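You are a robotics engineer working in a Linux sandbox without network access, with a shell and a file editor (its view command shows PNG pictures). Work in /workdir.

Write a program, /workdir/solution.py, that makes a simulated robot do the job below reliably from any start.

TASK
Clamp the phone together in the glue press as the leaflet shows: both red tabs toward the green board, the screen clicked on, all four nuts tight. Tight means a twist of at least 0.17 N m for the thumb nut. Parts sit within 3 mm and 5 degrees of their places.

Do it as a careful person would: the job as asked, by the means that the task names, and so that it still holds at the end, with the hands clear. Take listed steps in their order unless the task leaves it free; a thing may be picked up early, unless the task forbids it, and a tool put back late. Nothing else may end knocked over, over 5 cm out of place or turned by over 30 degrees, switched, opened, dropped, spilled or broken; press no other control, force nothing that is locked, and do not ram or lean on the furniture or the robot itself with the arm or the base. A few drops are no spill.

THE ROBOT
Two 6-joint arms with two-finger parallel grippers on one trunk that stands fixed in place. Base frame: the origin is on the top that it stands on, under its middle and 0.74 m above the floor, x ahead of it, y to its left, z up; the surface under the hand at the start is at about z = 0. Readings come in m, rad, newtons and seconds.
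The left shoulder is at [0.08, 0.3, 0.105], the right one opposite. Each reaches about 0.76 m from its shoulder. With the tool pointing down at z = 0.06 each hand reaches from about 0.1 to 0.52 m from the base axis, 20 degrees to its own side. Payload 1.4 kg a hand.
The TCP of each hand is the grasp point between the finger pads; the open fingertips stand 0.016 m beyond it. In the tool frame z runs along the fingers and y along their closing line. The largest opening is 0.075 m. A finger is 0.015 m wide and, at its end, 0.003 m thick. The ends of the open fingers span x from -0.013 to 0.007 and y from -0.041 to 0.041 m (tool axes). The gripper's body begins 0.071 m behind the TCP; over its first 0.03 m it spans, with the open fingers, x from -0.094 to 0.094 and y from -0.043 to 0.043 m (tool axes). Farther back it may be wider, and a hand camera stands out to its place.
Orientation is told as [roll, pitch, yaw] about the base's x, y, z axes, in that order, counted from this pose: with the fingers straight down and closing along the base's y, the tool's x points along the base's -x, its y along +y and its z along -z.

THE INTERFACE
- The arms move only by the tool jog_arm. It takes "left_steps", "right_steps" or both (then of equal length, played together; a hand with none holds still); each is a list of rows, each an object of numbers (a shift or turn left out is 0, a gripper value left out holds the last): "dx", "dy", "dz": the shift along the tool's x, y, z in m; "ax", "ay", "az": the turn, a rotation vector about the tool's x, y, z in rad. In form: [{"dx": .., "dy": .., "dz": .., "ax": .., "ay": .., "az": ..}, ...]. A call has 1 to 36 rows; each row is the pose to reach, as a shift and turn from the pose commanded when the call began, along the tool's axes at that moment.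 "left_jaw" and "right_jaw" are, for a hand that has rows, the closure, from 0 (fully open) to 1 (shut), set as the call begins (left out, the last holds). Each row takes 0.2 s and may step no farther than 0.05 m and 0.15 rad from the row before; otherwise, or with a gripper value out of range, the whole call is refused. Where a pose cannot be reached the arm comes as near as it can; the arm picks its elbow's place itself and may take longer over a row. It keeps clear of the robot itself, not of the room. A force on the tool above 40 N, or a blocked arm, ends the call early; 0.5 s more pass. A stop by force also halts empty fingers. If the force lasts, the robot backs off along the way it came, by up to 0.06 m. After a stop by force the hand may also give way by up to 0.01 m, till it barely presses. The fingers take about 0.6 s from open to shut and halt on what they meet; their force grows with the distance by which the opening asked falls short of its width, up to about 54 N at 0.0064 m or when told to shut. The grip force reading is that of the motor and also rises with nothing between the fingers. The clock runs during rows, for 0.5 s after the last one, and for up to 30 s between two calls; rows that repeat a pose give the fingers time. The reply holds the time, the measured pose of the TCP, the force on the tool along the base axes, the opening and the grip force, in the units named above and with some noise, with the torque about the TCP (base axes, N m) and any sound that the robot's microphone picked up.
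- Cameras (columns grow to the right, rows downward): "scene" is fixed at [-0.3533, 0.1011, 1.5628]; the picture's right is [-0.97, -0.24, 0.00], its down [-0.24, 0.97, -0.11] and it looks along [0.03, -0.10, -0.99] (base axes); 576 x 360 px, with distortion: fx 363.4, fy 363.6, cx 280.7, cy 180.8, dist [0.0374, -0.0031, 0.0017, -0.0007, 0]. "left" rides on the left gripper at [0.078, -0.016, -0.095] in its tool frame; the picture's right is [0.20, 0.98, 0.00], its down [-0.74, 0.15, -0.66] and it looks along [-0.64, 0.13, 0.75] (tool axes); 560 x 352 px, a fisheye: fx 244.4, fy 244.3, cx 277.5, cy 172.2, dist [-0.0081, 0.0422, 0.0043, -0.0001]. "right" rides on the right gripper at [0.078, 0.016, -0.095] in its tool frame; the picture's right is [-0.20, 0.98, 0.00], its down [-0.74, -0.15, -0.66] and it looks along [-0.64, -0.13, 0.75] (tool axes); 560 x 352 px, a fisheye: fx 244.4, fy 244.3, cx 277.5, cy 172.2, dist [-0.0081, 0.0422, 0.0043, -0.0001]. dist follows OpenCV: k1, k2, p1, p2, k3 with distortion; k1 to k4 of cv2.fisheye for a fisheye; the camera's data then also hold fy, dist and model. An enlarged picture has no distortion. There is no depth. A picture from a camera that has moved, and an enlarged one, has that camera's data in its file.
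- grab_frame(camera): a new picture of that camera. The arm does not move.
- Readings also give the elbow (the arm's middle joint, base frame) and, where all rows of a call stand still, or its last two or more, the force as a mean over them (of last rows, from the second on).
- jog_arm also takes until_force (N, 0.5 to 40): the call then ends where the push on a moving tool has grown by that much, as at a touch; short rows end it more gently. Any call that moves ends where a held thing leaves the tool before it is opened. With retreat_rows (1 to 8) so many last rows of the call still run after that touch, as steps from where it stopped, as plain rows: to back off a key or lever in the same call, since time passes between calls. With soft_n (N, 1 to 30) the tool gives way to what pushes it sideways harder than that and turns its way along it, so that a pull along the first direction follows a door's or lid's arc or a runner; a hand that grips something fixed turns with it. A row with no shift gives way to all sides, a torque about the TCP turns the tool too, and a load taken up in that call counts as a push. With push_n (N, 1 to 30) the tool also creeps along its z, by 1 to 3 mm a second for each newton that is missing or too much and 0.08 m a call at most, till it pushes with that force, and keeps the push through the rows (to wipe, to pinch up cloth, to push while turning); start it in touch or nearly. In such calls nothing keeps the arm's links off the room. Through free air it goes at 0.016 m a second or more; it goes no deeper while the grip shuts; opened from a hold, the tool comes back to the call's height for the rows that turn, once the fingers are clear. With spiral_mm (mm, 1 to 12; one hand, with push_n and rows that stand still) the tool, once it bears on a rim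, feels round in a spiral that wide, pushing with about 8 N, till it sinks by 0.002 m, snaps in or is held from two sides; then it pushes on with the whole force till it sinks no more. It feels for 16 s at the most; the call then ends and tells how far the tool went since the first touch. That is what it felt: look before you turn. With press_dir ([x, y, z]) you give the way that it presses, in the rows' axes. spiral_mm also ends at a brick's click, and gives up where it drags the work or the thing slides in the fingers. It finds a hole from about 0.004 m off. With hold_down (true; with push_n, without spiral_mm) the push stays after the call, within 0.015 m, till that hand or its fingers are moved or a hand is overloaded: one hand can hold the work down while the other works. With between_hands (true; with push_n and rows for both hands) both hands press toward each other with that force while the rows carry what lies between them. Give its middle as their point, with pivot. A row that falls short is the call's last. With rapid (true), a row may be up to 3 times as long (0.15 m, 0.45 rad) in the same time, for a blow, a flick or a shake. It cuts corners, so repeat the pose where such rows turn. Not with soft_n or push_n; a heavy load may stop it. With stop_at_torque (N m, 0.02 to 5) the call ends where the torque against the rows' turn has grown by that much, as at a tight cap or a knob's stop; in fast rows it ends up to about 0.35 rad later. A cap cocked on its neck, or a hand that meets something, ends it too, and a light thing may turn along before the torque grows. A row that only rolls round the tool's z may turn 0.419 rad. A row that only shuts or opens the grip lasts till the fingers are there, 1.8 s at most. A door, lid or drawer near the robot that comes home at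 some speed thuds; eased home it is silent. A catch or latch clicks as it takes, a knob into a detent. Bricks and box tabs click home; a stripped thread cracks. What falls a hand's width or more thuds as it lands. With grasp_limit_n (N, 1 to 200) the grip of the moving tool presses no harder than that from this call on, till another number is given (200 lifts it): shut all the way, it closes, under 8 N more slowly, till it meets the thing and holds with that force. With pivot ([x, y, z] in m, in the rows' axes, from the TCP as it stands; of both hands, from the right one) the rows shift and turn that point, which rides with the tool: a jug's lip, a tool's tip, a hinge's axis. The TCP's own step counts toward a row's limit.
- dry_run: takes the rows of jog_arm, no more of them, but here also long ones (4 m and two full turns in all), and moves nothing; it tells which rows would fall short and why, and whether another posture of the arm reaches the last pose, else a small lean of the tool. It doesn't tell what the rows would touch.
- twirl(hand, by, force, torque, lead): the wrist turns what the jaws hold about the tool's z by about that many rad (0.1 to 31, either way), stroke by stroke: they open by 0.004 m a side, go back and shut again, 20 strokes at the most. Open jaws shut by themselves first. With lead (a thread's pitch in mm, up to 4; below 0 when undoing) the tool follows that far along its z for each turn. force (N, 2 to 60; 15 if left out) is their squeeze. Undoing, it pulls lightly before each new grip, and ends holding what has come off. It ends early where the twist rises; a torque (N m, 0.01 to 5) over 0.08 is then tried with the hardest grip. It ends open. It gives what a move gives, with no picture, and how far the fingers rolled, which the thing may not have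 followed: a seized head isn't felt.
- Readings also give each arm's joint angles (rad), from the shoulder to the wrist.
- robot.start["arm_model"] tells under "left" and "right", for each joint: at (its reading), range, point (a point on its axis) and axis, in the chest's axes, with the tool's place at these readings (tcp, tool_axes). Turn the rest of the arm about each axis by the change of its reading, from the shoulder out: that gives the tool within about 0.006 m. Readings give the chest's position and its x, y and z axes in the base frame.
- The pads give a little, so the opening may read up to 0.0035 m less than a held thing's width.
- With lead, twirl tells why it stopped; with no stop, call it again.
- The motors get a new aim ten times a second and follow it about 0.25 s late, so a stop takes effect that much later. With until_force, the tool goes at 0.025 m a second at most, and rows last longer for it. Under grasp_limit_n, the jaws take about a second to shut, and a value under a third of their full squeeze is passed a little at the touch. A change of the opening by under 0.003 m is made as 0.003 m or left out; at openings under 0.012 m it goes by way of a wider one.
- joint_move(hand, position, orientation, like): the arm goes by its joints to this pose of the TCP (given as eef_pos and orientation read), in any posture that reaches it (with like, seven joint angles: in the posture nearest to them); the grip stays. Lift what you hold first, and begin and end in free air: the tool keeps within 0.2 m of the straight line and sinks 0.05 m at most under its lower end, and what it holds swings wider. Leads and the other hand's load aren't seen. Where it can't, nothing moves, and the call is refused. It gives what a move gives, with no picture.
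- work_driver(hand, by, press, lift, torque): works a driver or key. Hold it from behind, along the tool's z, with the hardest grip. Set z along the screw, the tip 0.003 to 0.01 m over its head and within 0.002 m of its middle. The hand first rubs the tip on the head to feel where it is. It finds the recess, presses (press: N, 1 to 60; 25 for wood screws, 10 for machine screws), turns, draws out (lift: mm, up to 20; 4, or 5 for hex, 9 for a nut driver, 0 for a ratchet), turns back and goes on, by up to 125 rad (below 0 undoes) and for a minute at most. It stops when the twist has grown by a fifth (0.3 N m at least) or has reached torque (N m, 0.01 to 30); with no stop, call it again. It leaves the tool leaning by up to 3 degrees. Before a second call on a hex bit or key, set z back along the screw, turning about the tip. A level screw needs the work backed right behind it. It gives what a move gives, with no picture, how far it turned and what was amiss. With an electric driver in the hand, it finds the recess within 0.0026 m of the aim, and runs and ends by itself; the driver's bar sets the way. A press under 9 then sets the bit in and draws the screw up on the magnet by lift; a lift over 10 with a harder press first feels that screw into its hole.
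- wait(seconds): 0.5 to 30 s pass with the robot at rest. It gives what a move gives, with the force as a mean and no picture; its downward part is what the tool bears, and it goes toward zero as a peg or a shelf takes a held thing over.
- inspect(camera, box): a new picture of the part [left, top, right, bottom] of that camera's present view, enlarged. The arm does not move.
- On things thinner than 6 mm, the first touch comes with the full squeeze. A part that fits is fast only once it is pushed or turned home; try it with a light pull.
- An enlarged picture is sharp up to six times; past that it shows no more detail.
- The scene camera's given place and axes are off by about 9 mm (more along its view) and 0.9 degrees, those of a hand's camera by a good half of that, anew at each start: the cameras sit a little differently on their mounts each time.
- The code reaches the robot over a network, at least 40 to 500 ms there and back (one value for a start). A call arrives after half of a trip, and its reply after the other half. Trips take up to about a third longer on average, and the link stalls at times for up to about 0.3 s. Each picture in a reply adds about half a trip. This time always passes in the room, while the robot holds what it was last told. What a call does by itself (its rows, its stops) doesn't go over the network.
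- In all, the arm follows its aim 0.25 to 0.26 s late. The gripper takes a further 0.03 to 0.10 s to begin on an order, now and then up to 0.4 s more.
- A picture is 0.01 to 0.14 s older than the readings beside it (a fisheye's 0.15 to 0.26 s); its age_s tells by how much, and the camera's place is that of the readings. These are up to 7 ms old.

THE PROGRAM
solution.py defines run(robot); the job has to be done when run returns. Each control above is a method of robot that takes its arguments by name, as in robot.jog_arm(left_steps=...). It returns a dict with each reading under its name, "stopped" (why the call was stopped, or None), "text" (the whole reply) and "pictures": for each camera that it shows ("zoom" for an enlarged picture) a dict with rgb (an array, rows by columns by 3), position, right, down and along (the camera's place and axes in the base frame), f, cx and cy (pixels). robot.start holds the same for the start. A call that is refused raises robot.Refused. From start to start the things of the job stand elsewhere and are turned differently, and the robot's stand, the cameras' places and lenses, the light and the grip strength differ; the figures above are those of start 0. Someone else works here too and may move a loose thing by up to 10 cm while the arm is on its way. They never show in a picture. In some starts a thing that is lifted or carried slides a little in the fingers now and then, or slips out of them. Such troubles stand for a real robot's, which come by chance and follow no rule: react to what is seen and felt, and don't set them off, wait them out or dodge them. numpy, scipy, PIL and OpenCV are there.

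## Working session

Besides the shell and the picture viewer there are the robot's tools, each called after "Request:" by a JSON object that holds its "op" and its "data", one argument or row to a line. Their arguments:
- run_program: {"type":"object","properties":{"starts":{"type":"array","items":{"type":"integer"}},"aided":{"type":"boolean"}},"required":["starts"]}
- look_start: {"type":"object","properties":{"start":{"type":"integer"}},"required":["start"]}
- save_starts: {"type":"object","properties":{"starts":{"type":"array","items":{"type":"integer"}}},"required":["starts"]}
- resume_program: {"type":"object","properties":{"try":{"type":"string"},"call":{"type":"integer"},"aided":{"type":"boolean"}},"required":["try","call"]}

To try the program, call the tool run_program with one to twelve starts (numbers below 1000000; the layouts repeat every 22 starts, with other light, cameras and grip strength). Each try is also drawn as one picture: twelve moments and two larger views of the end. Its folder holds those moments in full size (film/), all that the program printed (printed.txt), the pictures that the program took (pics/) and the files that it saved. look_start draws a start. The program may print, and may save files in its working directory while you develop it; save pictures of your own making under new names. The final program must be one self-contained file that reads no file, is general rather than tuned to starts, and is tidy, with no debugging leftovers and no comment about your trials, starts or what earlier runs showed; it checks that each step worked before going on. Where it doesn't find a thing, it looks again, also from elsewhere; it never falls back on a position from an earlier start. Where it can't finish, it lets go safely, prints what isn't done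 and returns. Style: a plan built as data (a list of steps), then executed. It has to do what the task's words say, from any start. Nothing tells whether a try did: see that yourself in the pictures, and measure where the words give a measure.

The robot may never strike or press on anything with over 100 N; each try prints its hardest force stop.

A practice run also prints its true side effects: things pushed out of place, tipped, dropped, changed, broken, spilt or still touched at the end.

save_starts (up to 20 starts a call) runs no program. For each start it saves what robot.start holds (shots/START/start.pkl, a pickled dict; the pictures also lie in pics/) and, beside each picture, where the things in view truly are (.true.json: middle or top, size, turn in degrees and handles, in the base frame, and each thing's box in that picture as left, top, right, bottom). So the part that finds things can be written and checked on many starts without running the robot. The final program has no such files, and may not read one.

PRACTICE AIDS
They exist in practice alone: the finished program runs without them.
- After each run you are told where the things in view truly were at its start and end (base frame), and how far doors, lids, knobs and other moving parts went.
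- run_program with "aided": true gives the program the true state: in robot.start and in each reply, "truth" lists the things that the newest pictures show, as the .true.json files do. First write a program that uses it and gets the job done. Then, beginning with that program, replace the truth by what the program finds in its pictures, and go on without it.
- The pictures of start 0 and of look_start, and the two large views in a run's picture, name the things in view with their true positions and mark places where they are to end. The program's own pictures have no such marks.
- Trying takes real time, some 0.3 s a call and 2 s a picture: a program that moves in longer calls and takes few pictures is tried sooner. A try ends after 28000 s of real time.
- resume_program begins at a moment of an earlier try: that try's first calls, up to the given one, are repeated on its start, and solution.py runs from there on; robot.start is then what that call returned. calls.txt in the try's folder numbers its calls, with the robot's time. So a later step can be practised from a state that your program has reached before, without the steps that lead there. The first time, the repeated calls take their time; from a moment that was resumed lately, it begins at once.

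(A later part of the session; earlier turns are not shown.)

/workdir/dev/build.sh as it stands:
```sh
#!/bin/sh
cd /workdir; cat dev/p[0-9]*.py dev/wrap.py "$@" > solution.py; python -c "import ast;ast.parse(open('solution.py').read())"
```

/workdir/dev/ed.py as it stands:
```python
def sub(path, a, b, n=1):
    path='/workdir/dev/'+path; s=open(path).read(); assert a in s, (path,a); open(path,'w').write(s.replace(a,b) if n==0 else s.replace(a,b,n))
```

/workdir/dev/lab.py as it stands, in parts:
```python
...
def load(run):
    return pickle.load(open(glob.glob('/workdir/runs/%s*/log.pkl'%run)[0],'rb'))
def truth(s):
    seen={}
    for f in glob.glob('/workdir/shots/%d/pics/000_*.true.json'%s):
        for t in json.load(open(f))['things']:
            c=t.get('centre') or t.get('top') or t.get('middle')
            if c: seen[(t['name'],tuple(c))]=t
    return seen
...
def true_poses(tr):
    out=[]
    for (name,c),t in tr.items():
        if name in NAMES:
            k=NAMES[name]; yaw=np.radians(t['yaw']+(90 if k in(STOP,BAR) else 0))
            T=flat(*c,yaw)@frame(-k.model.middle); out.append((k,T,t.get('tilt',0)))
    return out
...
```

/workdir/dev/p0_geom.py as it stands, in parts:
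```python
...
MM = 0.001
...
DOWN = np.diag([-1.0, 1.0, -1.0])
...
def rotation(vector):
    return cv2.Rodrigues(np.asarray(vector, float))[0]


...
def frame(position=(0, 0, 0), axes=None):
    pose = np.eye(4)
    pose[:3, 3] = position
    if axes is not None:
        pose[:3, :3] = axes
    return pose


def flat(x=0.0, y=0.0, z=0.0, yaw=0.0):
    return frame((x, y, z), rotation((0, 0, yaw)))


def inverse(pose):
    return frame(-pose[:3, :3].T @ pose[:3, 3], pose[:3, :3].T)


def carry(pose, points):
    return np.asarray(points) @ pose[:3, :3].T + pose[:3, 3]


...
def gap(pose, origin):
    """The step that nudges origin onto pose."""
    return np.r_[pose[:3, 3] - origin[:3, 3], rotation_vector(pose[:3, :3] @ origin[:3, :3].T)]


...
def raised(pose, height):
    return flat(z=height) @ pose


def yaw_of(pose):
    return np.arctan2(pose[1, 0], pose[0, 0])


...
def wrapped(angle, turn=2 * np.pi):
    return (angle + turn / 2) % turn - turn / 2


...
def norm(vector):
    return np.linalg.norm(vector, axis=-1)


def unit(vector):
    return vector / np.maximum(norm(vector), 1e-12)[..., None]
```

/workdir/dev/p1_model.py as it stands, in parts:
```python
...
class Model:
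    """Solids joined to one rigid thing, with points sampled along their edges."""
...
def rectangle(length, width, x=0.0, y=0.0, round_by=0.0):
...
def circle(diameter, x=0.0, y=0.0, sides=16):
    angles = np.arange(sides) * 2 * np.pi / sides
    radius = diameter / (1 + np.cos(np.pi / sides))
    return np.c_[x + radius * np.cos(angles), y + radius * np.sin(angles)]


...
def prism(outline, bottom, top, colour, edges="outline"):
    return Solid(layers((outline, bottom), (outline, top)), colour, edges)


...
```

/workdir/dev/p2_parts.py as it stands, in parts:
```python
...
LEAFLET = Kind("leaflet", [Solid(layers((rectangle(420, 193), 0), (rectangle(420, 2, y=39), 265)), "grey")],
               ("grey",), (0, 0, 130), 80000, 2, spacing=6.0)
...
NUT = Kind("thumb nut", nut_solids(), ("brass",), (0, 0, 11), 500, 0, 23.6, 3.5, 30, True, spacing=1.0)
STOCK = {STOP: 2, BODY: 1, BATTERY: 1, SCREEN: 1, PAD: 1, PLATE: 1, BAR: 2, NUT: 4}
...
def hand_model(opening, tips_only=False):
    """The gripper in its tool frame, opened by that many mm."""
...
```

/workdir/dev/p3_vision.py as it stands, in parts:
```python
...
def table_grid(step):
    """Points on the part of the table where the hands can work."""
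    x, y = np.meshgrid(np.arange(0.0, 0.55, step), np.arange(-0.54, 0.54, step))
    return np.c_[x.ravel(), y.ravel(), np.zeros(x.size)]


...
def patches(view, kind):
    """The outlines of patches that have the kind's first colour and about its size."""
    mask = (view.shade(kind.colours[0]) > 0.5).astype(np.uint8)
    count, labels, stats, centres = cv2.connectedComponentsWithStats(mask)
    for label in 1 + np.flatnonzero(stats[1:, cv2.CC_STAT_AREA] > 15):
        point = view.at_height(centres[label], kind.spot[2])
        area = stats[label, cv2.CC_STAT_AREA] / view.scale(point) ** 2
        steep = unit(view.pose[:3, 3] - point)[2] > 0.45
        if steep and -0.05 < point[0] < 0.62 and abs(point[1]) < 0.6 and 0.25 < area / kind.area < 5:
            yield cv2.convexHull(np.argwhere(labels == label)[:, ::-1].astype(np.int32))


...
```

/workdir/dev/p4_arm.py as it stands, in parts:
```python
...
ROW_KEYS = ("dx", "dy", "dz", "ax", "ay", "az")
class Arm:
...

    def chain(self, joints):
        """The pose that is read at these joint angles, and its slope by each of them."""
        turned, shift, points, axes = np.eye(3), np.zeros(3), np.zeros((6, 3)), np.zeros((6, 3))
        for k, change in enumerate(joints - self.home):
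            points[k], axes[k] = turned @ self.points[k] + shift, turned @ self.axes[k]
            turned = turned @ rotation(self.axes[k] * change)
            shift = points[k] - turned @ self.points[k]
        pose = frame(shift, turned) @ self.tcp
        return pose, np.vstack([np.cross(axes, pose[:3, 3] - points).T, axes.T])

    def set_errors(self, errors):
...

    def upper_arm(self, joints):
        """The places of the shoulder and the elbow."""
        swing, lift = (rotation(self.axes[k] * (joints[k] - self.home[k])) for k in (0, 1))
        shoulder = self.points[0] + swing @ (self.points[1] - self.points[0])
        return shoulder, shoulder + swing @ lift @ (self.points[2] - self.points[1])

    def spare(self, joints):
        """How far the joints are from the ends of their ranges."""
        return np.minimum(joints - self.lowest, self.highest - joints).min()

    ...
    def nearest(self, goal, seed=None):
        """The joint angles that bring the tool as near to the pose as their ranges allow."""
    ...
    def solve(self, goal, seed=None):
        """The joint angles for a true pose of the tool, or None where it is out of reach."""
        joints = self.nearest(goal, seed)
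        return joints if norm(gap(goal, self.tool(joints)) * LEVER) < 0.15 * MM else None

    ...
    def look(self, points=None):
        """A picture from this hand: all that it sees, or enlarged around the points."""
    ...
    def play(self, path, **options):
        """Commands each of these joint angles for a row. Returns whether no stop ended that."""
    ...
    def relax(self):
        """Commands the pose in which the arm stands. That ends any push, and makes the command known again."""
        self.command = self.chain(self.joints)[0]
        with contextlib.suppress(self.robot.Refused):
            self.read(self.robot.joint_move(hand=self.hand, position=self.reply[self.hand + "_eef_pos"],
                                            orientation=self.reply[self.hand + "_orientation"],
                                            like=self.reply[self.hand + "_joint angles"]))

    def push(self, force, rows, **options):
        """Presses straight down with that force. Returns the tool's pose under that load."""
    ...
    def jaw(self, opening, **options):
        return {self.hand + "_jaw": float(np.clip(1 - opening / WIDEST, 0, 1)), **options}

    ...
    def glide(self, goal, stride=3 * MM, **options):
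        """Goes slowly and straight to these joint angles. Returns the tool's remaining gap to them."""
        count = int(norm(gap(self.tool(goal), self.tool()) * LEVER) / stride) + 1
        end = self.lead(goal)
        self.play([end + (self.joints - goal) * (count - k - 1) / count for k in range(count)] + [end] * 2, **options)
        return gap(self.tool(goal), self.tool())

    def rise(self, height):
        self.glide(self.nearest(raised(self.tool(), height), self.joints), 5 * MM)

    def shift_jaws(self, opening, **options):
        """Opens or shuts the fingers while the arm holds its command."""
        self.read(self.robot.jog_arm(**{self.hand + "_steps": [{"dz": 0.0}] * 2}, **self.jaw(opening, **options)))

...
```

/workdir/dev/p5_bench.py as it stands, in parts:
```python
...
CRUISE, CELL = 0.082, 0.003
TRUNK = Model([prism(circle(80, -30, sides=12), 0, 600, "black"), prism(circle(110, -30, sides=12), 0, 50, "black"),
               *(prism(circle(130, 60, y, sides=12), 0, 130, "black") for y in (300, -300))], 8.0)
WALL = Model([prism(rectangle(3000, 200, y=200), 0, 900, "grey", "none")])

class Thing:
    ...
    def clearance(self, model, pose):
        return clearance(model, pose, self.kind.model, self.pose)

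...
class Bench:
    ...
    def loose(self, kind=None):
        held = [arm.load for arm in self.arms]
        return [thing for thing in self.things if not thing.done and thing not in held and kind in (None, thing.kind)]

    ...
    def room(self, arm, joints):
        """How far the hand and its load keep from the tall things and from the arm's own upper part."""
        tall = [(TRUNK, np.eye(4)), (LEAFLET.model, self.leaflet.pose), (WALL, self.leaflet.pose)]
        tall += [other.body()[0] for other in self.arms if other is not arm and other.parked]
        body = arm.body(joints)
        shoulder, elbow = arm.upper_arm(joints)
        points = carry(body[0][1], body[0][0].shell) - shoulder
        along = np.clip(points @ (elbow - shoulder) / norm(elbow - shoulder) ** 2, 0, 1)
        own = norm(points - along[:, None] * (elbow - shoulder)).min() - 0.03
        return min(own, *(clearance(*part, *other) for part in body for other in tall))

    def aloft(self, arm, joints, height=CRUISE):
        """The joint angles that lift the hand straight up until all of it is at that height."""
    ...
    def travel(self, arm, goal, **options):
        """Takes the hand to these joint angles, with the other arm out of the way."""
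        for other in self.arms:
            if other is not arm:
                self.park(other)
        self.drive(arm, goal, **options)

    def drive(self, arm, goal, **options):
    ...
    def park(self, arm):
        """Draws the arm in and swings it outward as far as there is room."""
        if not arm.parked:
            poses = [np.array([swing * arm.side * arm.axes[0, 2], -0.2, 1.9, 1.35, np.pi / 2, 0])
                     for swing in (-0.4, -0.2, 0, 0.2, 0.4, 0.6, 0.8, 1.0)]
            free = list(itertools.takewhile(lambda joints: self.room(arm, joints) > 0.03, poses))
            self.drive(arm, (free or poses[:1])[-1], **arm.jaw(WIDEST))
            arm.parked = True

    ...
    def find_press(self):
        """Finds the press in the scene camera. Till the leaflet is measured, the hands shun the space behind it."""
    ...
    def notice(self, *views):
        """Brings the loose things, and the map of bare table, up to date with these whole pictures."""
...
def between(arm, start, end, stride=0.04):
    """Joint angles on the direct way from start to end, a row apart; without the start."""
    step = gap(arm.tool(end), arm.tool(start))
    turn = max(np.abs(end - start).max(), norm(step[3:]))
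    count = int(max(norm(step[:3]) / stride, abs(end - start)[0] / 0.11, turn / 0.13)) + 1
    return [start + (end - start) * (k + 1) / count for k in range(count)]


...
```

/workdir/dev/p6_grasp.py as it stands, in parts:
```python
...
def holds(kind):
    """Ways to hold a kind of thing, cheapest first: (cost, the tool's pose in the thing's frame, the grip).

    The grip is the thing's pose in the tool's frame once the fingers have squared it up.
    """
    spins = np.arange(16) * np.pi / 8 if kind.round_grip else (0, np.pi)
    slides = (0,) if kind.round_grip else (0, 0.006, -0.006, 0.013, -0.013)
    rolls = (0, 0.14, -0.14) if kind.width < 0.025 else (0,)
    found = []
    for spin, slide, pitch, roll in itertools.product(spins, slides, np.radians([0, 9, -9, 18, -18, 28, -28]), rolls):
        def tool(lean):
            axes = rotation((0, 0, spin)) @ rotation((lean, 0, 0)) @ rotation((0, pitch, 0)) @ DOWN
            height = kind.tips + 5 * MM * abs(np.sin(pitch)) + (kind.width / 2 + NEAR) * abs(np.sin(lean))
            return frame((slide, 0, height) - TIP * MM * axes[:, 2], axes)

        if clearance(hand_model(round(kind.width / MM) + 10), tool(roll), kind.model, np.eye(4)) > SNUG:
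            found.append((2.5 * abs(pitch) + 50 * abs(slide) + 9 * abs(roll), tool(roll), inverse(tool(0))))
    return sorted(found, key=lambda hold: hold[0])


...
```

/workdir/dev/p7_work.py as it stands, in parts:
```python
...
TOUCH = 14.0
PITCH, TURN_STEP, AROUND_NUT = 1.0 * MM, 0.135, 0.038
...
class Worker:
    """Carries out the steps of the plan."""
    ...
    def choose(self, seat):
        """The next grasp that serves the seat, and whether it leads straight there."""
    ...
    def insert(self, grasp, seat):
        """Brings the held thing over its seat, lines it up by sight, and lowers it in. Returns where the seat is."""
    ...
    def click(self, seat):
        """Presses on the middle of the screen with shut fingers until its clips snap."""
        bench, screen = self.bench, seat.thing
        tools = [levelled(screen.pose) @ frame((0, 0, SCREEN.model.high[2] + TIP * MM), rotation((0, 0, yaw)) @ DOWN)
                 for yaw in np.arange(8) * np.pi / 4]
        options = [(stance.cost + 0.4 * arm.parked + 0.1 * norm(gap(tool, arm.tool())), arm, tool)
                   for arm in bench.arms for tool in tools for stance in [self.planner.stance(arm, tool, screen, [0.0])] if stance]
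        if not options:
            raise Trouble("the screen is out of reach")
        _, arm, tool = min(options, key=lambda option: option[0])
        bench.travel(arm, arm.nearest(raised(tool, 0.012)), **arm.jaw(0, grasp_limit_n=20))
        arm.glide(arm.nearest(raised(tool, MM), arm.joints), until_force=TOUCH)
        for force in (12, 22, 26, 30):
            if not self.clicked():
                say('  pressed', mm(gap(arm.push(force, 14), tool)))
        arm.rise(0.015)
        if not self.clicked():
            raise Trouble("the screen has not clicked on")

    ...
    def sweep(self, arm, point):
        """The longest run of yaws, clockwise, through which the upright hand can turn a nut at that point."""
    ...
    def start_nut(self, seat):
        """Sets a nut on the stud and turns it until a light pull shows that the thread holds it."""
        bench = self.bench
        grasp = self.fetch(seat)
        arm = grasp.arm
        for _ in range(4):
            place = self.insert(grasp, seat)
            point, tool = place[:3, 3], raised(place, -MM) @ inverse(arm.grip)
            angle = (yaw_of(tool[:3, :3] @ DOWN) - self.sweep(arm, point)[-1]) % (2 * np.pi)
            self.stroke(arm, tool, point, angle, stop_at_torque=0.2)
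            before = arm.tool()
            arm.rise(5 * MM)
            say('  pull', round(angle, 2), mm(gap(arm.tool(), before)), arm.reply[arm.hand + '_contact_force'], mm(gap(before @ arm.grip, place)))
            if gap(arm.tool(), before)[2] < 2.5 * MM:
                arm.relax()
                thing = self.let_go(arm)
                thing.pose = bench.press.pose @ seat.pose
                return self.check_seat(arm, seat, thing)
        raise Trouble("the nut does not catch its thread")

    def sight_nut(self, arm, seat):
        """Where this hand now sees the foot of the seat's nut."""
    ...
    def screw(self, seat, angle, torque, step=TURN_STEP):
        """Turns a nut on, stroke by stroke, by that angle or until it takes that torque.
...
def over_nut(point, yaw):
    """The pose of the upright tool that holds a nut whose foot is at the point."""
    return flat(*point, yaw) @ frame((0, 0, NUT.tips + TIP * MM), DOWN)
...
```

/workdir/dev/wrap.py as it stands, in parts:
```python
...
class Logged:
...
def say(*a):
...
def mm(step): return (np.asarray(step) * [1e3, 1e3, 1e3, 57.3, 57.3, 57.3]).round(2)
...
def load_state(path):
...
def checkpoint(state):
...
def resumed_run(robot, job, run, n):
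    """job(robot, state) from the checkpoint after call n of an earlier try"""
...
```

```bash
cd /workdir; python - <<'EOF'
import sys; sys.path.insert(0,'/workdir/dev'); from lab import *
for s in (0,22,44,3,25):
    print(s, sorted([(k.name[:4],*(T[:2,3]*1e3).round().astype(int).tolist()) for k,T,t in true_poses(truth(s))]))
EOF
cat > dev/e13.py <<'EOF'
def chain_points(a, joints):
    turned, shift, points = np.eye(3), np.zeros(3), np.zeros((6, 3))
    for k, change in enumerate(joints - a.home):
        points[k] = turned @ a.points[k] + shift
        turned = turned @ rotation(a.axes[k] * change)
        shift = points[k] - turned @ a.points[k]
    return points, frame(shift, turned) @ a.tcp
def dseg(P, a, b):
    d = b - a; t = np.clip((P - a) @ d / max(d @ d, 1e-12), 0, 1); return norm(P - a - t[:, None] * d)
PLATES = Model([prism(rectangle(72, 200, 60, y), 0, 20, "black") for y in (300, -300)], 8.0)
def soft(R, L, q, opening):
    p, T = chain_points(R, q); Lp, _ = chain_points(L, L.joints)
    P = np.vstack([p[3:], carry(T, [(-.044, -.03, -.08), (-.044, .03, -.08), (.078, .016, -.095), (0, opening / 2, 0), (0, -opening / 2, 0)])])
    r = np.array([.075, .075, .075, .06, .06, .022, .03, .03])
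    m = [dseg(P, np.array([-.03, 0, 0]), np.array([-.03, 0, .8])) - r - .035]
    for b in (p, Lp): m += [dseg(P, b[0] * [1, 1, 0], b[0]) - r - .05, dseg(P, b[1], b[2]) - r - .042]
    return np.min(m)
def job(robot):
    w = Worker(robot); b = w.bench; b.find_press(); L, R = b.arms
    q = np.array([1.0 * L.axes[0, 2], 0.1, 1.85, 1.45, np.pi / 2, 0])
    L.play(between(L, L.joints, q) + [q] * 3); L.parked = True
    b.drive(R, R.nearest(frame((0.28, -0.1, 0.12), rotation((0, 0, 0.8)) @ DOWN)))
    data = []; M = np.diag([1., -1, 1, 1]); cases = _pk.load(open('/workdir/tmp/hard.pkl', 'rb')) + [(99, 'thumb nut', flat(0.008, 0.162))]
    for name in ('thumb nut', 'phone body', 'pad', 'battery', 'pressure plate', 'end stop'):
        kind = next(k for k in STOCK if k.name == name); opening = min(0.075, kind.width + 0.01); R.shift_jaws(opening)
        for s, _, T0 in [c for c in cases if c[1] == name]:
            for mirror in (0, 1):
                T = M @ T0 @ M if mirror else T0; cands = []
                for cost, hold, grip in holds(kind):
                    if kind.round_grip and cost % 1 and abs(gap(hold @ grip, np.eye(4))[3:]).max() > 0.01: continue
                    g = R.solve(T @ hold)
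                    if g is None or clearance(hand_model(round(opening * 1e3)), T @ hold, PLATES, np.eye(4)) < 0.002: continue
                    up = R.solve(raised(T @ hold, 0.04), g)
                    if up is not None: cands.append((min(soft(R, L, j, opening) for j in (g, up)), cost, g, up))
                cands.sort(key=lambda c: -c[0] + 0.004 * c[1]); res = []
                for m, cost, g, up in cands[:12] if cands and cands[0][0] < 0.04 else cands[:2]:
                    top = R.nearest(raised(R.tool(up), 0.045), up)
                    path = [R.joints + (top - R.joints) * (k + 1) / 10 for k in range(10)] + [top + (up - top) * k / 3 for k in (1, 2, 3)] + [up + (g - up) * k / 3 for k in (1, 2, 3)]
                    steps = [gap(inverse(R.command) @ R.chain(j)[0], np.eye(4)) for j in path]
                    r = robot.dry_run(right_steps=[dict(zip(ROW_KEYS, map(float, st))) for st in steps])
                    data.append((opening, path, r['text'])); t = r['text']
                    res.append('%.0f/%.1f:%s' % (m * 1e3, cost, 'OK' if 'every' in t else t.split('(row ')[1].split(':')[0] + ('' if 'body' in t else '*')))
                print(s, name, (T[:2, 3] * 1e3).round(), len(cands), ' '.join(res))
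    _pk.dump((data, L.joints), open('probes.pkl', 'wb'))
def run(robot):
    global ROBOT
    ROBOT = Logged(robot); job(robot)
EOF
sed -i 's/np.radians(\[0, 9, -9, 18, -18, 28, -28\])/np.radians([0, 9, -9, 18, -18, 28, -28, 38, -38])/' dev/p6_grasp.py; dev/build.sh dev/e13.py
```

```text
0 [('batt', 110, -15), ('clam', 411, -298), ('clam', 461, -293), ('end ', 343, -110), ('end ', 439, -55), ('pad', 247, -312), ('phon', 238, 121), ('pres', 347, -294), ('scre', 334, 120), ('thum', 89, 181), ('thum', 151, -137), ('thum', 179, 6), ('thum', 239, 24)]
22 [('batt', 110, -15), ('clam', 411, -298), ('clam', 461, -293), ('end ', 343, -110), ('end ', 439, -55), ('pad', 247, -312), ('phon', 238, 121), ('pres', 347, -294), ('scre', 334, 120), ('thum', 89, 181), ('thum', 151, -137), ('thum', 179, 6), ('thum', 239, 24)]
44 [('batt', 110, -15), ('clam', 411, -298), ('clam', 461, -293), ('end ', 343, -110), ('end ', 439, -55), ('pad', 247, -312), ('phon', 238, 121), ('pres', 347, -294), ('scre', 334, 120), ('thum', 89, 181), ('thum', 151, -137), ('thum', 179, 6), ('thum', 239, 24)]
3 [('batt', 346, 192), ('clam', 290, -158), ('clam', 336, -178), ('end ', 389, 463), ('end ', 429, 107), ('pad', 139, -92), ('phon', 183, 324), ('pres', 197, -216), ('scre', 278, 313), ('thum', 127, 124), ('thum', 181, 35), ('thum', 411, -234), ('thum', 464, 220)]
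25 [('batt', 346, 192), ('clam', 290, -158), ('clam', 336, -178), ('end ', 389, 463), ('end ', 429, 107), ('pad', 139, -92), ('phon', 183, 324), ('pres', 197, -216), ('scre', 278, 313), ('thum', 411, -234), ('thum', 464, 220)]
```

Request:
{"op": "run_program", "data": {
  "starts": [0]
}}

```text
start 0: the program ran to its end; ended at 43 s after 212 calls; force stops 0; side effects: none; picture: runs/017_start0/film.png
truly, at the start (base frame, m): end stop middle [0.433, -0.056, 0.013], turned 12.0 degrees; end stop middle [0.349, -0.11, 0.013], turned 180.0 degrees; open phone body middle [0.238, 0.121, 0.015], turned -91.0 degrees; slim battery middle [0.11, -0.015, 0.002], turned 87.0 degrees; press pad middle [0.247, -0.312, 0.016], turned -85.0 degrees; pressure plate middle [0.347, -0.294, 0.025], turned 83.0 degrees; clamp bar middle [0.411, -0.298, 0.017], turned 5.0 degrees; clamp bar middle [0.461, -0.293, 0.017], turned 5.0 degrees; replacement screen middle [0.334, 0.12, 0.013], turned -91.0 degrees; thumb nut middle [0.179, 0.006, 0.007], turned -65.0 degrees; thumb nut middle [0.089, 0.181, 0.007], turned 2.0 degrees; thumb nut middle [0.239, 0.024, 0.007], turned 79.0 degrees; thumb nut middle [0.151, -0.137, 0.007], turned 92.0 degrees; parts rest middle [0.349, -0.303, 0.006], turned -85.0 degrees; scrap tray middle [0.37, 0.41, 0.012], turned -90.0 degrees; parts rest middle [0.331, 0.12, 0.006], turned -91.0 degrees
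truly, at the end (base frame, m): end stop middle [0.433, -0.056, 0.013], turned 12.0 degrees; end stop middle [0.349, -0.11, 0.013], turned 180.0 degrees; open phone body middle [0.238, 0.121, 0.015], turned -91.0 degrees; slim battery middle [0.11, -0.015, 0.002], turned 87.0 degrees; press pad middle [0.247, -0.312, 0.016], turned -85.0 degrees; pressure plate middle [0.347, -0.294, 0.025], turned 83.0 degrees; clamp bar middle [0.411, -0.298, 0.017], turned 5.0 degrees; clamp bar middle [0.461, -0.293, 0.017], turned 5.0 degrees; replacement screen middle [0.334, 0.12, 0.013], turned -91.0 degrees; thumb nut middle [0.179, 0.006, 0.007], turned -65.0 degrees; thumb nut middle [0.089, 0.181, 0.007], turned 2.0 degrees; thumb nut middle [0.239, 0.024, 0.007], turned 79.0 degrees; thumb nut middle [0.151, -0.137, 0.007], turned 92.0 degrees; cracked lcd middle [0.24, 0.42, 0.015], turned -90.0 degrees; parts rest middle [0.24, 0.42, 0.006], turned -90.0 degrees; cover thumb screw middle [0.255, 0.557, 0.044], turned -90.0 degrees
 22/0.0:OK 24/0.8:OK
99 thumb nut [   8. -162.] 95 44/1.2:6 41/0.8:7
1 phone body [145. 172.] 18 44/1.9:OK 43/2.0:OK
1 phone body [ 145. -172.] 71 40/0.8:OK 37/0.4:OK 38/0.7:OK 40/1.0:OK 35/0.0:OK 39/1.1:OK 37/0.7:OK 38/1.1:OK 35/0.3:OK 35/0.3:OK 36/0.7:OK 36/1.4:OK
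3 phone body [183. 324.] 0 
3 phone body [ 183. -324.] 77 22/2.3:OK 20/1.9:OK 19/1.4:OK 17/1.0:OK 19/2.0:OK 17/1.5:OK 14/0.7:OK 15/1.1:OK 15/1.2:OK 17/1.7:OK 13/0.8:OK 10/0.4:OK
11 phone body [177. 223.] 10 42/2.3:OK 37/2.0:OK
11 phone body [ 177. -223.] 72 36/1.9:OK 33/1.4:OK 32/1.1:OK 30/0.7:OK 29/0.3:OK 33/1.5:OK 30/0.8:OK 29/0.4:OK 32/1.2:OK 31/1.0:OK 28/0.7:OK 26/0.0:OK
15 phone body [202. 377.] 0 
15 phone body [ 202. -377.] 64 70/1.9:OK 67/1.4:OK
17 phone body [192. 228.] 10 49/2.3:OK 44/2.0:OK
17 phone body [ 192. -228.] 74 42/1.1:OK 44/1.4:OK
1 pad [ 191. -382.] 58 61/1.4:OK 62/1.9:OK
1 pad [191. 382.] 0 
8 pad [ 165. -241.] 64 19/2.3:OK 17/1.9:OK 17/2.0:OK 14/1.5:OK 14/1.7:OK 11/1.2:OK 11/1.4:OK 9/1.1:OK 12/2.0:OK 7/0.8:OK 9/1.5:OK 3/0.0:OK
8 pad [165. 241.] 10 33/2.3:OK 27/2.0:OK 22/1.7:OK 19/1.9:OK 18/2.0:OK 14/1.5:OK 9/1.2:OK 12/2.3:OK 3/1.5:15* -3/1.9:13*
10 pad [ 177. -208.] 60 36/1.9:OK 33/1.5:OK 33/1.4:OK 36/2.3:OK 31/1.2:OK 33/2.0:OK 29/1.1:OK 31/1.7:OK 27/0.8:OK 29/1.5:OK 26/1.0:OK 29/2.0:OK
10 pad [177. 208.] 12 62/2.3:OK 56/2.0:OK
12 pad [ 219. -288.] 81 47/1.4:OK 49/1.9:OK
12 pad [219. 288.] 2 39/2.3:OK 35/2.0:OK
13 pad [ 195. -208.] 69 49/1.4:OK 47/1.1:OK
13 pad [195. 208.] 11 68/2.3:OK 63/2.0:OK
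14 pad [ 202. -258.] 79 38/1.4:OK 40/1.9:OK 42/2.3:OK 36/1.0:OK 36/1.1:OK 37/1.5:OK 39/2.0:OK 34/0.8:OK 35/1.2:OK 37/1.7:OK 31/0.7:OK 32/1.1:OK
14 pad [202. 258.] 6 37/2.3:OK 32/2.0:OK 28/1.7:OK 25/1.9:OK 25/2.0:OK 21/2.3:OK
17 pad [ 201. -233.] 67 41/1.4:OK 43/1.9:OK
17 pad [201. 233.] 9 64/2.3:OK 59/2.0:OK
0 battery [110. -15.] 35 40/1.4:OK 36/1.1:OK 33/0.8:OK 33/1.0:OK 29/0.7:OK 30/1.1:OK 27/0.4:OK 26/0.7:OK 23/0.3:OK 24/0.7:OK 21/0.0:OK 27/1.4:OK
0 battery [110.  15.] 33 41/0.8:OK 41/1.0:OK
8 battery [132. 175.] 19 24/1.7:OK 25/1.9:OK 24/2.0:OK 21/1.5:OK 18/1.2:OK 19/2.0:OK 20/2.3:OK 15/1.4:OK 15/1.5:OK 12/1.1:OK 10/0.8:OK 12/1.9:OK
8 battery [ 132. -175.] 76 33/0.4:OK 32/0.7:OK 31/0.7:OK 29/0.7:OK 26/0.3:OK 22/0.0:OK 24/1.0:OK 24/1.0:OK 24/1.4:OK 18/0.3:OK 20/1.0:OK 16/0.7:OK
3 pressure plate [ 197. -216.] 95 65/0.8:OK 65/1.2:OK
3 pressure plate [197. 216.] 14 91/1.7:OK 74/1.7:OK
16 end stop [114.  33.] 158 72/3.1:OK 64/1.5:OK
16 end stop [114. -33.] 171 84/3.2:OK 78/2.9:OK
```

```bash
cd /workdir; cat runs/016*/printed.txt | cut -c1-200
```

```text
cat: 'runs/016*/printed.txt': No such file or directory
```

```bash
cd /workdir; grep nut runs/017*/printed.txt | cut -c1-200
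```

```text
0 thumb nut [ 89. 181.] 11 42/1.7:OK 30/1.7:OK
0 thumb nut [  89. -181.] 28 33/1.7:OK 31/1.2:OK 24/0.8:OK 18/0.4:OK 22/1.7:OK 17/1.2:OK 15/1.7:OK 9/1.2:13 6/0.8:OK -4/0.8:13 -7/0.4:OK -11/0.4:13
2 thumb nut [62. 91.] 74 62/1.2:OK 54/0.8:OK
2 thumb nut [ 62. -91.] 94 64/1.7:OK 57/1.7:OK
4 thumb nut [ 97. 126.] 65 87/0.8:OK 89/1.2:OK
4 thumb nut [  97. -126.] 95 85/1.2:OK 83/0.8:OK
11 thumb nut [ 62. -66.] 93 53/1.7:OK 46/1.7:OK
11 thumb nut [62. 66.] 80 48/1.2:OK 46/1.7:OK
14 thumb nut [ 39. -91.] 96 43/1.7:OK 41/1.7:OK
14 thumb nut [39. 91.] 73 41/1.2:OK 39/0.8:OK
99 thumb nut [  8. 162.] 52 37/0.0:OK 39/0.4:13 43/1.7:OK 37/1.2:OK 31/0.4:OK 31/0.4:OK 31/0.8:OK 26/0.4:OK 23/0.0:OK 27/1.2:OK 22/0.0:OK 24/0.8:OK
99 thumb nut [   8. -162.] 95 44/1.2:6 41/0.8:7
```

```bash
cd /workdir/dev; python - <<'EOF'
from ed import sub
sub('p4_arm.py','''    def chain(self, joints):
        """The pose that is read at these joint angles, and its slope by each of them."""
        turned, shift, points, axes = np.eye(3), np.zeros(3), np.zeros((6, 3)), np.zeros((6, 3))
        for k, change in enumerate(joints - self.home):
            points[k], axes[k] = turned @ self.points[k] + shift, turned @ self.axes[k]
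            turned = turned @ rotation(self.axes[k] * change)
            shift = points[k] - turned @ self.points[k]
        pose = frame(shift, turned) @ self.tcp
        return pose, np.vstack([np.cross(axes, pose[:3, 3] - points).T, axes.T])
''','''    def skeleton(self, joints):
        """The pose that is read at these joint angles, and the places and axes of the joints."""
        turned, shift, points, axes = np.eye(3), np.zeros(3), np.zeros((6, 3)), np.zeros((6, 3))
        for k, change in enumerate(joints - self.home):
            points[k], axes[k] = turned @ self.points[k] + shift, turned @ self.axes[k]
            turned = turned @ rotation(self.axes[k] * change)
            shift = points[k] - turned @ self.points[k]
        return frame(shift, turned) @ self.tcp, points, axes

    def chain(self, joints):
        """The pose that is read at these joint angles, and its slope by each of them."""
        pose, points, axes = self.skeleton(joints)
        (a, b, c), (x, y, z) = axes.T, (pose[:3, 3] - points).T
        return pose, np.array([b * z - c * y, c * x - a * z, a * y - b * x, a, b, c])
''')
sub('p4_arm.py','''    def upper_arm(self, joints):
        """The places of the shoulder and the elbow."""
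        swing, lift = (rotation(self.axes[k] * (joints[k] - self.home[k])) for k in (0, 1))
        shoulder = self.points[0] + swing @ (self.points[1] - self.points[0])
        return shoulder, shoulder + swing @ lift @ (self.points[2] - self.points[1])

''','')
sub('p5_bench.py','''TRUNK = Model([prism(circle(80, -30, sides=12), 0, 600, "black"), prism(circle(110, -30, sides=12), 0, 50, "black"),
               *(prism(circle(130, 60, y, sides=12), 0, 130, "black") for y in (300, -300))], 8.0)
''','''TRUNK = Model([prism(circle(60, -30, sides=12), 0, 600, "black"), prism(circle(110, -30, sides=12), 0, 30, "black"),
               *(prism(circle(90, 60, y, sides=12), 0, 130, "black") for y in (300, -300)),
               *(prism(rectangle(72, 200, 60, y), 0, 20, "black") for y in (300, -300))], 8.0)
MAST = np.array([[-0.03, 0, 0], [-0.03, 0, 0.6]])
# Balls around the gripper's body, its camera and its fingers, that the robot keeps off itself.
HAND_BALLS = np.array([[-44, -30, -80, 60], [-44, 30, -80, 60], [78, 0, -95, 26], [0, -25, 0, 30], [0, 25, 0, 30]]) * MM
''')
sub('p5_bench.py','''        """How far the hand and its load keep from the tall things and from the arm's own upper part."""
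        tall = [(TRUNK, np.eye(4)), (LEAFLET.model, self.leaflet.pose), (WALL, self.leaflet.pose)]
        tall += [other.body()[0] for other in self.arms if other is not arm and other.parked]
        body = arm.body(joints)
        shoulder, elbow = arm.upper_arm(joints)
        points = carry(body[0][1], body[0][0].shell) - shoulder
        along = np.clip(points @ (elbow - shoulder) / norm(elbow - shoulder) ** 2, 0, 1)
        own = norm(points - along[:, None] * (elbow - shoulder)).min() - 0.03
        return min(own, *(clearance(*part, *other) for part in body for other in tall))
''','''        """How far the arm and its load keep from the tall things and from the robot itself."""
        other = self.other(arm)
        tall = [(TRUNK, np.eye(4)), (LEAFLET.model, self.leaflet.pose), (WALL, self.leaflet.pose)]
        tall += other.body()[:1] if other.parked else []
        tool, points, _ = arm.skeleton(joints)
        balls = np.vstack([points[3:], carry(tool, HAND_BALLS[:, :3])])
        radii = np.r_[[0.075] * 3, HAND_BALLS[:, 3]]
        gaps = [off_line(balls, *MAST) - radii - 0.043, off_line(np.linspace(points[2], points[3], 8), *MAST) - 0.075]
        for foot, shoulder, elbow in (points[:3], other.skeleton(other.joints if other.parked else other.rest(0.5))[1][:3]):
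            gaps += [off_line(balls, foot * [1, 1, 0], foot) - radii - 0.058, off_line(balls, shoulder, elbow) - radii - 0.05]
        return min(np.min(gaps), *(clearance(*part, *thing) for part in arm.body(joints) for thing in tall))

    def other(self, arm):
        return self.arms[arm is self.arms[0]]
''')
sub('p5_bench.py','''        for other in self.arms:
            if other is not arm:
                self.park(other)
''','''        self.park(self.other(arm))
''')
sub('p5_bench.py','''            poses = [np.array([swing * arm.side * arm.axes[0, 2], -0.2, 1.9, 1.35, np.pi / 2, 0])
                     for swing in (-0.4, -0.2, 0, 0.2, 0.4, 0.6, 0.8, 1.0)]
''','''            poses = [arm.rest(swing) for swing in np.linspace(-0.4, 1, 8)]
''')
sub('p4_arm.py','''    def spare(self''','''    def rest(self, swing):
        """The joint angles of the arm drawn in, and swung outward by that angle."""
        return np.array([swing * self.side * self.axes[0, 2], 0.1, 1.85, 1.45, np.pi / 2, 0])

    def spare(self''')
sub('p0_geom.py','''def unit(vector):''','''def off_line(points, start, end):
    """How far the points are from the line that runs from start to end."""
    share = np.clip((points - start) @ (end - start) / norm(end - start) ** 2, 0, 1)
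    return norm(points - start - share[:, None] * (end - start))


def unit(vector):''')
sub('p3_vision.py','np.arange(0.0, 0.55, step)','np.arange(-0.06, 0.57, step)')
sub('p3_vision.py','-0.05 < point[0] < 0.62','-0.09 < point[0] < 0.64')
sub('p7_work.py','''                say('  pressed', mm(gap(arm.push(force, 14), tool)))''','''                arm.push(force, 14)''')
sub('p7_work.py','[2] < 2.5 * MM:\n                arm.relax()','[2] < 3.3 * MM:\n                arm.relax()')
EOF
cd ..; python - <<'EOF'
import json,glob
print(json.load(open('/workdir/shots/0/pics/000_right.true.json'))['things'][:2])
EOF
cat > dev/e14.py <<'EOF'
def tell(arm, tag):
    r = arm.robot.grab_frame(camera=arm.hand); t = r.get('truth')
    t = t.get('things', t) if isinstance(t, dict) else t
    say(tag, *['\n      %s %s %s %s' % (x['name'], x.get('centre') or x.get('middle'), x.get('yaw'), x.get('tilt', '')) for x in t if x['name'] in ('thumb nut', 'clamp bar', 'pressure plate', 'replacement screen', 'press pad', 'open phone body') and (x.get('centre') or x.get('middle'))[2] > 0.015])
def curve(w, seat, top, squeeze=30, n=12):
    bench, nut = w.bench, seat.thing
    sweeps = {arm: w.sweep(arm, nut.pose[:3, 3]) for arm in bench.arms}
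    arm = max(bench.arms, key=lambda arm: min(len(sweeps[arm]), 22) - 6 * arm.parked)
    first = sweeps[arm][2]
    bench.travel(arm, arm.nearest(raised(over_nut(nut.pose[:3, 3], first), 0.02)), **arm.jaw(AROUND_NUT))
    point = w.sight_nut(arm, seat); tell(arm, 'before')
    arm.glide(arm.nearest(over_nut(point, first), arm.joints), 4 * MM, until_force=TOUCH)
    arm.shift_jaws(0, grasp_limit_n=squeeze); start = arm.tool(); out = []
    for k in range(1, n + 1):
        q = arm.nearest(over_nut(point, first - 0.135 * k), arm.joints)
        arm.play([q] * 2)
        tq = arm.reply[arm.hand + '_ft_torque']; out.append(tq[2])
        if abs(tq[2]) > top: break
    say('  gone %.3f' % (wrapped(yaw_of(start) - yaw_of(arm.tool()) - 2) + 2), out)
    arm.shift_jaws(AROUND_NUT); arm.rise(0.02); tell(arm, 'after')
def job(robot, state):
    global W
    W, seats = state; w = W; bench = w.bench
    bench.cells = table_grid(CELL); bench.bare = np.ones(len(bench.cells), bool); bench.watched = np.ones(len(bench.cells), bool)
    for arm in bench.arms:
        if arm.parked: arm.parked = False; bench.park(arm)
    for _ in range(3):
        try: w.start_nut(seats[12]); break
        except Trouble as e:
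            say('TROUBLE', e)
            for arm in bench.arms:
                if not arm.parked: bench.travel(arm, bench.aloft(arm, arm.joints)); bench.notice(arm.look())
    w.screw(seats[12], 22 + 6.7, 0.2); checkpoint((w, seats))
    for seat in seats[9:12]: w.screw(seat, 6.7, 0.2)
    checkpoint((w, seats))
    for rnd in range(3):
        for seat in seats[9:]:
            say('=====', rnd, seat.pose[:2, 3]); curve(w, seat, 0.5)
        checkpoint((w, seats))
def run(robot): resumed_run(robot, job, '013_start0', 429)
EOF
dev/build.sh dev/e14.py
cat > tmp/t21.py <<'EOF'
import sys; sys.path.insert(0,'/workdir/dev'); from lab import *; import lab
log=load('013_start0')
lab.ROBOT=lab.Logged(None,log,None)
w,seats=lab.load_state('/workdir/runs/013_start0/ck_429.pkl'); b=w.bench
b.cells = table_grid(CELL); b.bare = np.ones(len(b.cells), bool); b.watched = np.ones(len(b.cells), bool)
L,R=b.arms; L.joints=L.rest(1.0)
print([b.room(a,a.rest(s)).round(3) for a in b.arms for s in np.linspace(-.4,1,8)],[carry(L.tool(),hand_model(75).corners)[:,2].min()])
for p in (None,(0.008,0.162)):
    if p: b.loose(NUT)[0].pose=flat(*p)
    t=time.time(); g,d=w.choose(seats[12]); print(g.arm.hand,d,g.cost,lab.mm(gap(g.hold,frame(axes=DOWN))),g.goal[:3,3],time.time()-t)
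EOF
python tmp/t21.py
```

```text
[{'name': 'end stop', 'centre': [0.433, -0.056, 0.013], 'size': [0.032, 0.076, 0.026], 'yaw': 12.0, 'tilt': 0, 'foot_top_z': [0.0, 0.026], 'box': [443, 52, 522, 124]}, {'name': 'end stop', 'centre': [0.349, -0.11, 0.013], 'size': [0.032, 0.076, 0.026], 'yaw': 180.0, 'tilt': 0, 'foot_top_z': [0.0, 0.026], 'box': [401, -29, 513, 56]}]
[np.float64(0.033), np.float64(0.033), np.float64(0.033), np.float64(0.033), np.float64(0.033), np.float64(0.033), np.float64(0.033), np.float64(0.033), np.float64(0.033), np.float64(0.033), np.float64(0.033), np.float64(0.033), np.float64(0.033), np.float64(0.033), np.float64(0.033), np.float64(0.033)] [np.float64(0.09313148219054607)]
right False 2.2830403042310916 [ -0.    -7.51  19.97  21.95 -21.95  88.05] [ 0.36 -0.06  0.  ] 27.108659029006958
right True 2.072492723272469 [  0.    0.   19.5   0.    0.  -22.5] [ 0.3087 -0.0571  0.0582] 0.5052897930145264
```

```bash
cd /workdir/dev; python - <<'EOF'
from ed import sub
sub('p5_bench.py','self.room(arm, joints) > 0.03, poses','self.room(arm, joints) > 0.025, poses')
EOF
cd ..; dev/build.sh dev/e14.py
```

```text
(no output)
```

Request:
{"op": "resume_program", "data": {
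  "try": "013_start0",
  "call": 429,
  "aided": true
}}

```text
start 0: the program ran to its end; ended at 1769 s after 396 calls; force stops 0; side effects: none; picture: runs/018_start0/film.png
truly, at the start (base frame, m): end stop middle [0.433, -0.056, 0.013], turned 12.0 degrees; end stop middle [0.349, -0.11, 0.013], turned 180.0 degrees; open phone body middle [0.238, 0.121, 0.015], turned -91.0 degrees; slim battery middle [0.11, -0.015, 0.002], turned 87.0 degrees; press pad middle [0.247, -0.312, 0.016], turned -85.0 degrees; pressure plate middle [0.347, -0.294, 0.025], turned 83.0 degrees; clamp bar middle [0.411, -0.298, 0.017], turned 5.0 degrees; clamp bar middle [0.461, -0.293, 0.017], turned 5.0 degrees; replacement screen middle [0.334, 0.12, 0.013], turned -91.0 degrees; thumb nut middle [0.179, 0.006, 0.007], turned -65.0 degrees; thumb nut middle [0.089, 0.181, 0.007], turned 2.0 degrees; thumb nut middle [0.239, 0.024, 0.007], turned 79.0 degrees; thumb nut middle [0.151, -0.137, 0.007], turned 92.0 degrees; parts rest middle [0.349, -0.303, 0.006], turned -85.0 degrees; scrap tray middle [0.37, 0.41, 0.012], turned -90.0 degrees; parts rest middle [0.331, 0.12, 0.006], turned -91.0 degrees
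truly, at the end (base frame, m): end stop middle [0.265, -0.157, 0.025], turned -90.0 degrees; end stop middle [0.265, -0.023, 0.025], turned 90.0 degrees; open phone body middle [0.265, -0.091, 0.023], turned -90.0 degrees; press pad middle [0.264, -0.09, 0.033], turned -90.0 degrees; pressure plate middle [0.264, -0.089, 0.05], turned 90.0 degrees; clamp bar middle [0.265, -0.126, 0.048], turned -90.0 degrees; clamp bar middle [0.266, -0.054, 0.048], turned 90.0 degrees; replacement screen middle [0.265, -0.091, 0.028], turned -90.0 degrees; thumb nut middle [0.218, -0.054, 0.06], turned 114.0 degrees; thumb nut middle [0.312, -0.054, 0.06], turned 101.0 degrees; thumb nut middle [0.218, -0.126, 0.06], turned 165.0 degrees; thumb nut middle [0.312, -0.126, 0.06], turned 164.0 degrees; cracked lcd middle [0.24, 0.42, 0.015], turned -90.0 degrees; parts rest middle [0.24, 0.42, 0.006], turned -90.0 degrees; cover thumb screw middle [0.255, 0.557, 0.044], turned -90.0 degrees; handset back cover middle [0.255, 0.61, 0.038], turned -90.0 degrees
e 
      open phone body [0.265, -0.091, 0.023] -90.0 0 
      press pad [0.264, -0.09, 0.033] -90.0 0 
      pressure plate [0.264, -0.09, 0.05] 90.0 0 
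      clamp bar [0.265, -0.126, 0.048] -90.0 0 
      clamp bar [0.266, -0.054, 0.048] 90.0 0 
      replacement screen [0.265, -0.091, 0.028] -90.0 0 
      thumb nut [0.218, -0.054, 0.06] 114.0 0 
      thumb nut [0.312, -0.054, 0.06] -168.0 0 
      thumb nut [0.218, -0.126, 0.06] -104.0 0 
      thumb nut [0.312, -0.126, 0.06] 164.0 0
[#800 t=1740 r=1352]   gone 1.596 [0.02, 0.02, 0.06, 0.07, 0.03, 0.02, 0.04, 0.09, 0.03, 0.05, 0.04, 0.01]
[#803 t=1743 r=1355] after 
      open phone body [0.265, -0.091, 0.023] -90.0 0 
      press pad [0.264, -0.09, 0.033] -90.0 0 
      pressure plate [0.264, -0.09, 0.05] 90.0 0 
      clamp bar [0.265, -0.126, 0.048] -90.0 0 
      clamp bar [0.266, -0.054, 0.048] 90.0 0 
      replacement screen [0.265, -0.091, 0.028] -90.0 0 
      thumb nut [0.218, -0.054, 0.06] 114.0 0 
      thumb nut [0.312, -0.054, 0.06] -168.0 0 
      thumb nut [0.218, -0.126, 0.06] 165.0 0 
      thumb nut [0.312, -0.126, 0.06] 164.0 0
[#803 t=1743 r=1355] ===== 2 [-0.036   0.0471]
[#807 t=1749 r=1361]   press 1.0 139 [ 0.01 -0.46 -0.23 -0.03 -0.01 -0.02] f 658
[#807 t=1749 r=1362]   nut 0.93 100 [ 0.3  -0.21 -0.14  0.05 -0.    0.  ] z 52.5
[#808 t=1749 r=1363] before 
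      open phone body [0.265, -0.091, 0.023] -90.0 0 
      press pad [0.264, -0.09, 0.033] -90.0 0 
      pressure plate [0.264, -0.09, 0.05] 90.0 0 
      clamp bar [0.265, -0.126, 0.048] -90.0 0 
      clamp bar [0.266, -0.054, 0.048] 90.0 0 
      replacement screen [0.265, -0.091, 0.028] -90.0 0 
      thumb nut [0.218, -0.054, 0.06] 114.0 0 
      thumb nut [0.312, -0.054, 0.06] -168.0 0 
      thumb nut [0.218, -0.126, 0.06] 165.0 0 
      thumb nut [0.312, -0.126, 0.06] 164.0 0
[#822 t=1765 r=1386]   gone 1.604 [0.04, 0.06, 0.05, 0.07, 0.07, 0.04, 0.03, 0.1, 0.06, 0.05, 0.09, 0.05]
[#825 t=1769 r=1391] after 
      open phone body [0.265, -0.091, 0.023] -90.0 0 
      press pad [0.264, -0.09, 0.033] -90.0 0 
      pressure plate [0.264, -0.089, 0.05] 90.0 0 
      clamp bar [0.265, -0.126, 0.048] -90.0 0 
      clamp bar [0.266, -0.054, 0.048] 90.0 0 
      replacement screen [0.265, -0.091, 0.028] -90.0 0 
      thumb nut [0.218, -0.054, 0.06] 114.0 0 
      thumb nut [0.312, -0.054, 0.06] 101.0 0 
      thumb nut [0.218, -0.126, 0.06] 165.0 0 
      thumb nut [0.312, -0.126, 0.06] 164.0 0
[#825 t=1769 r=1391] end
```

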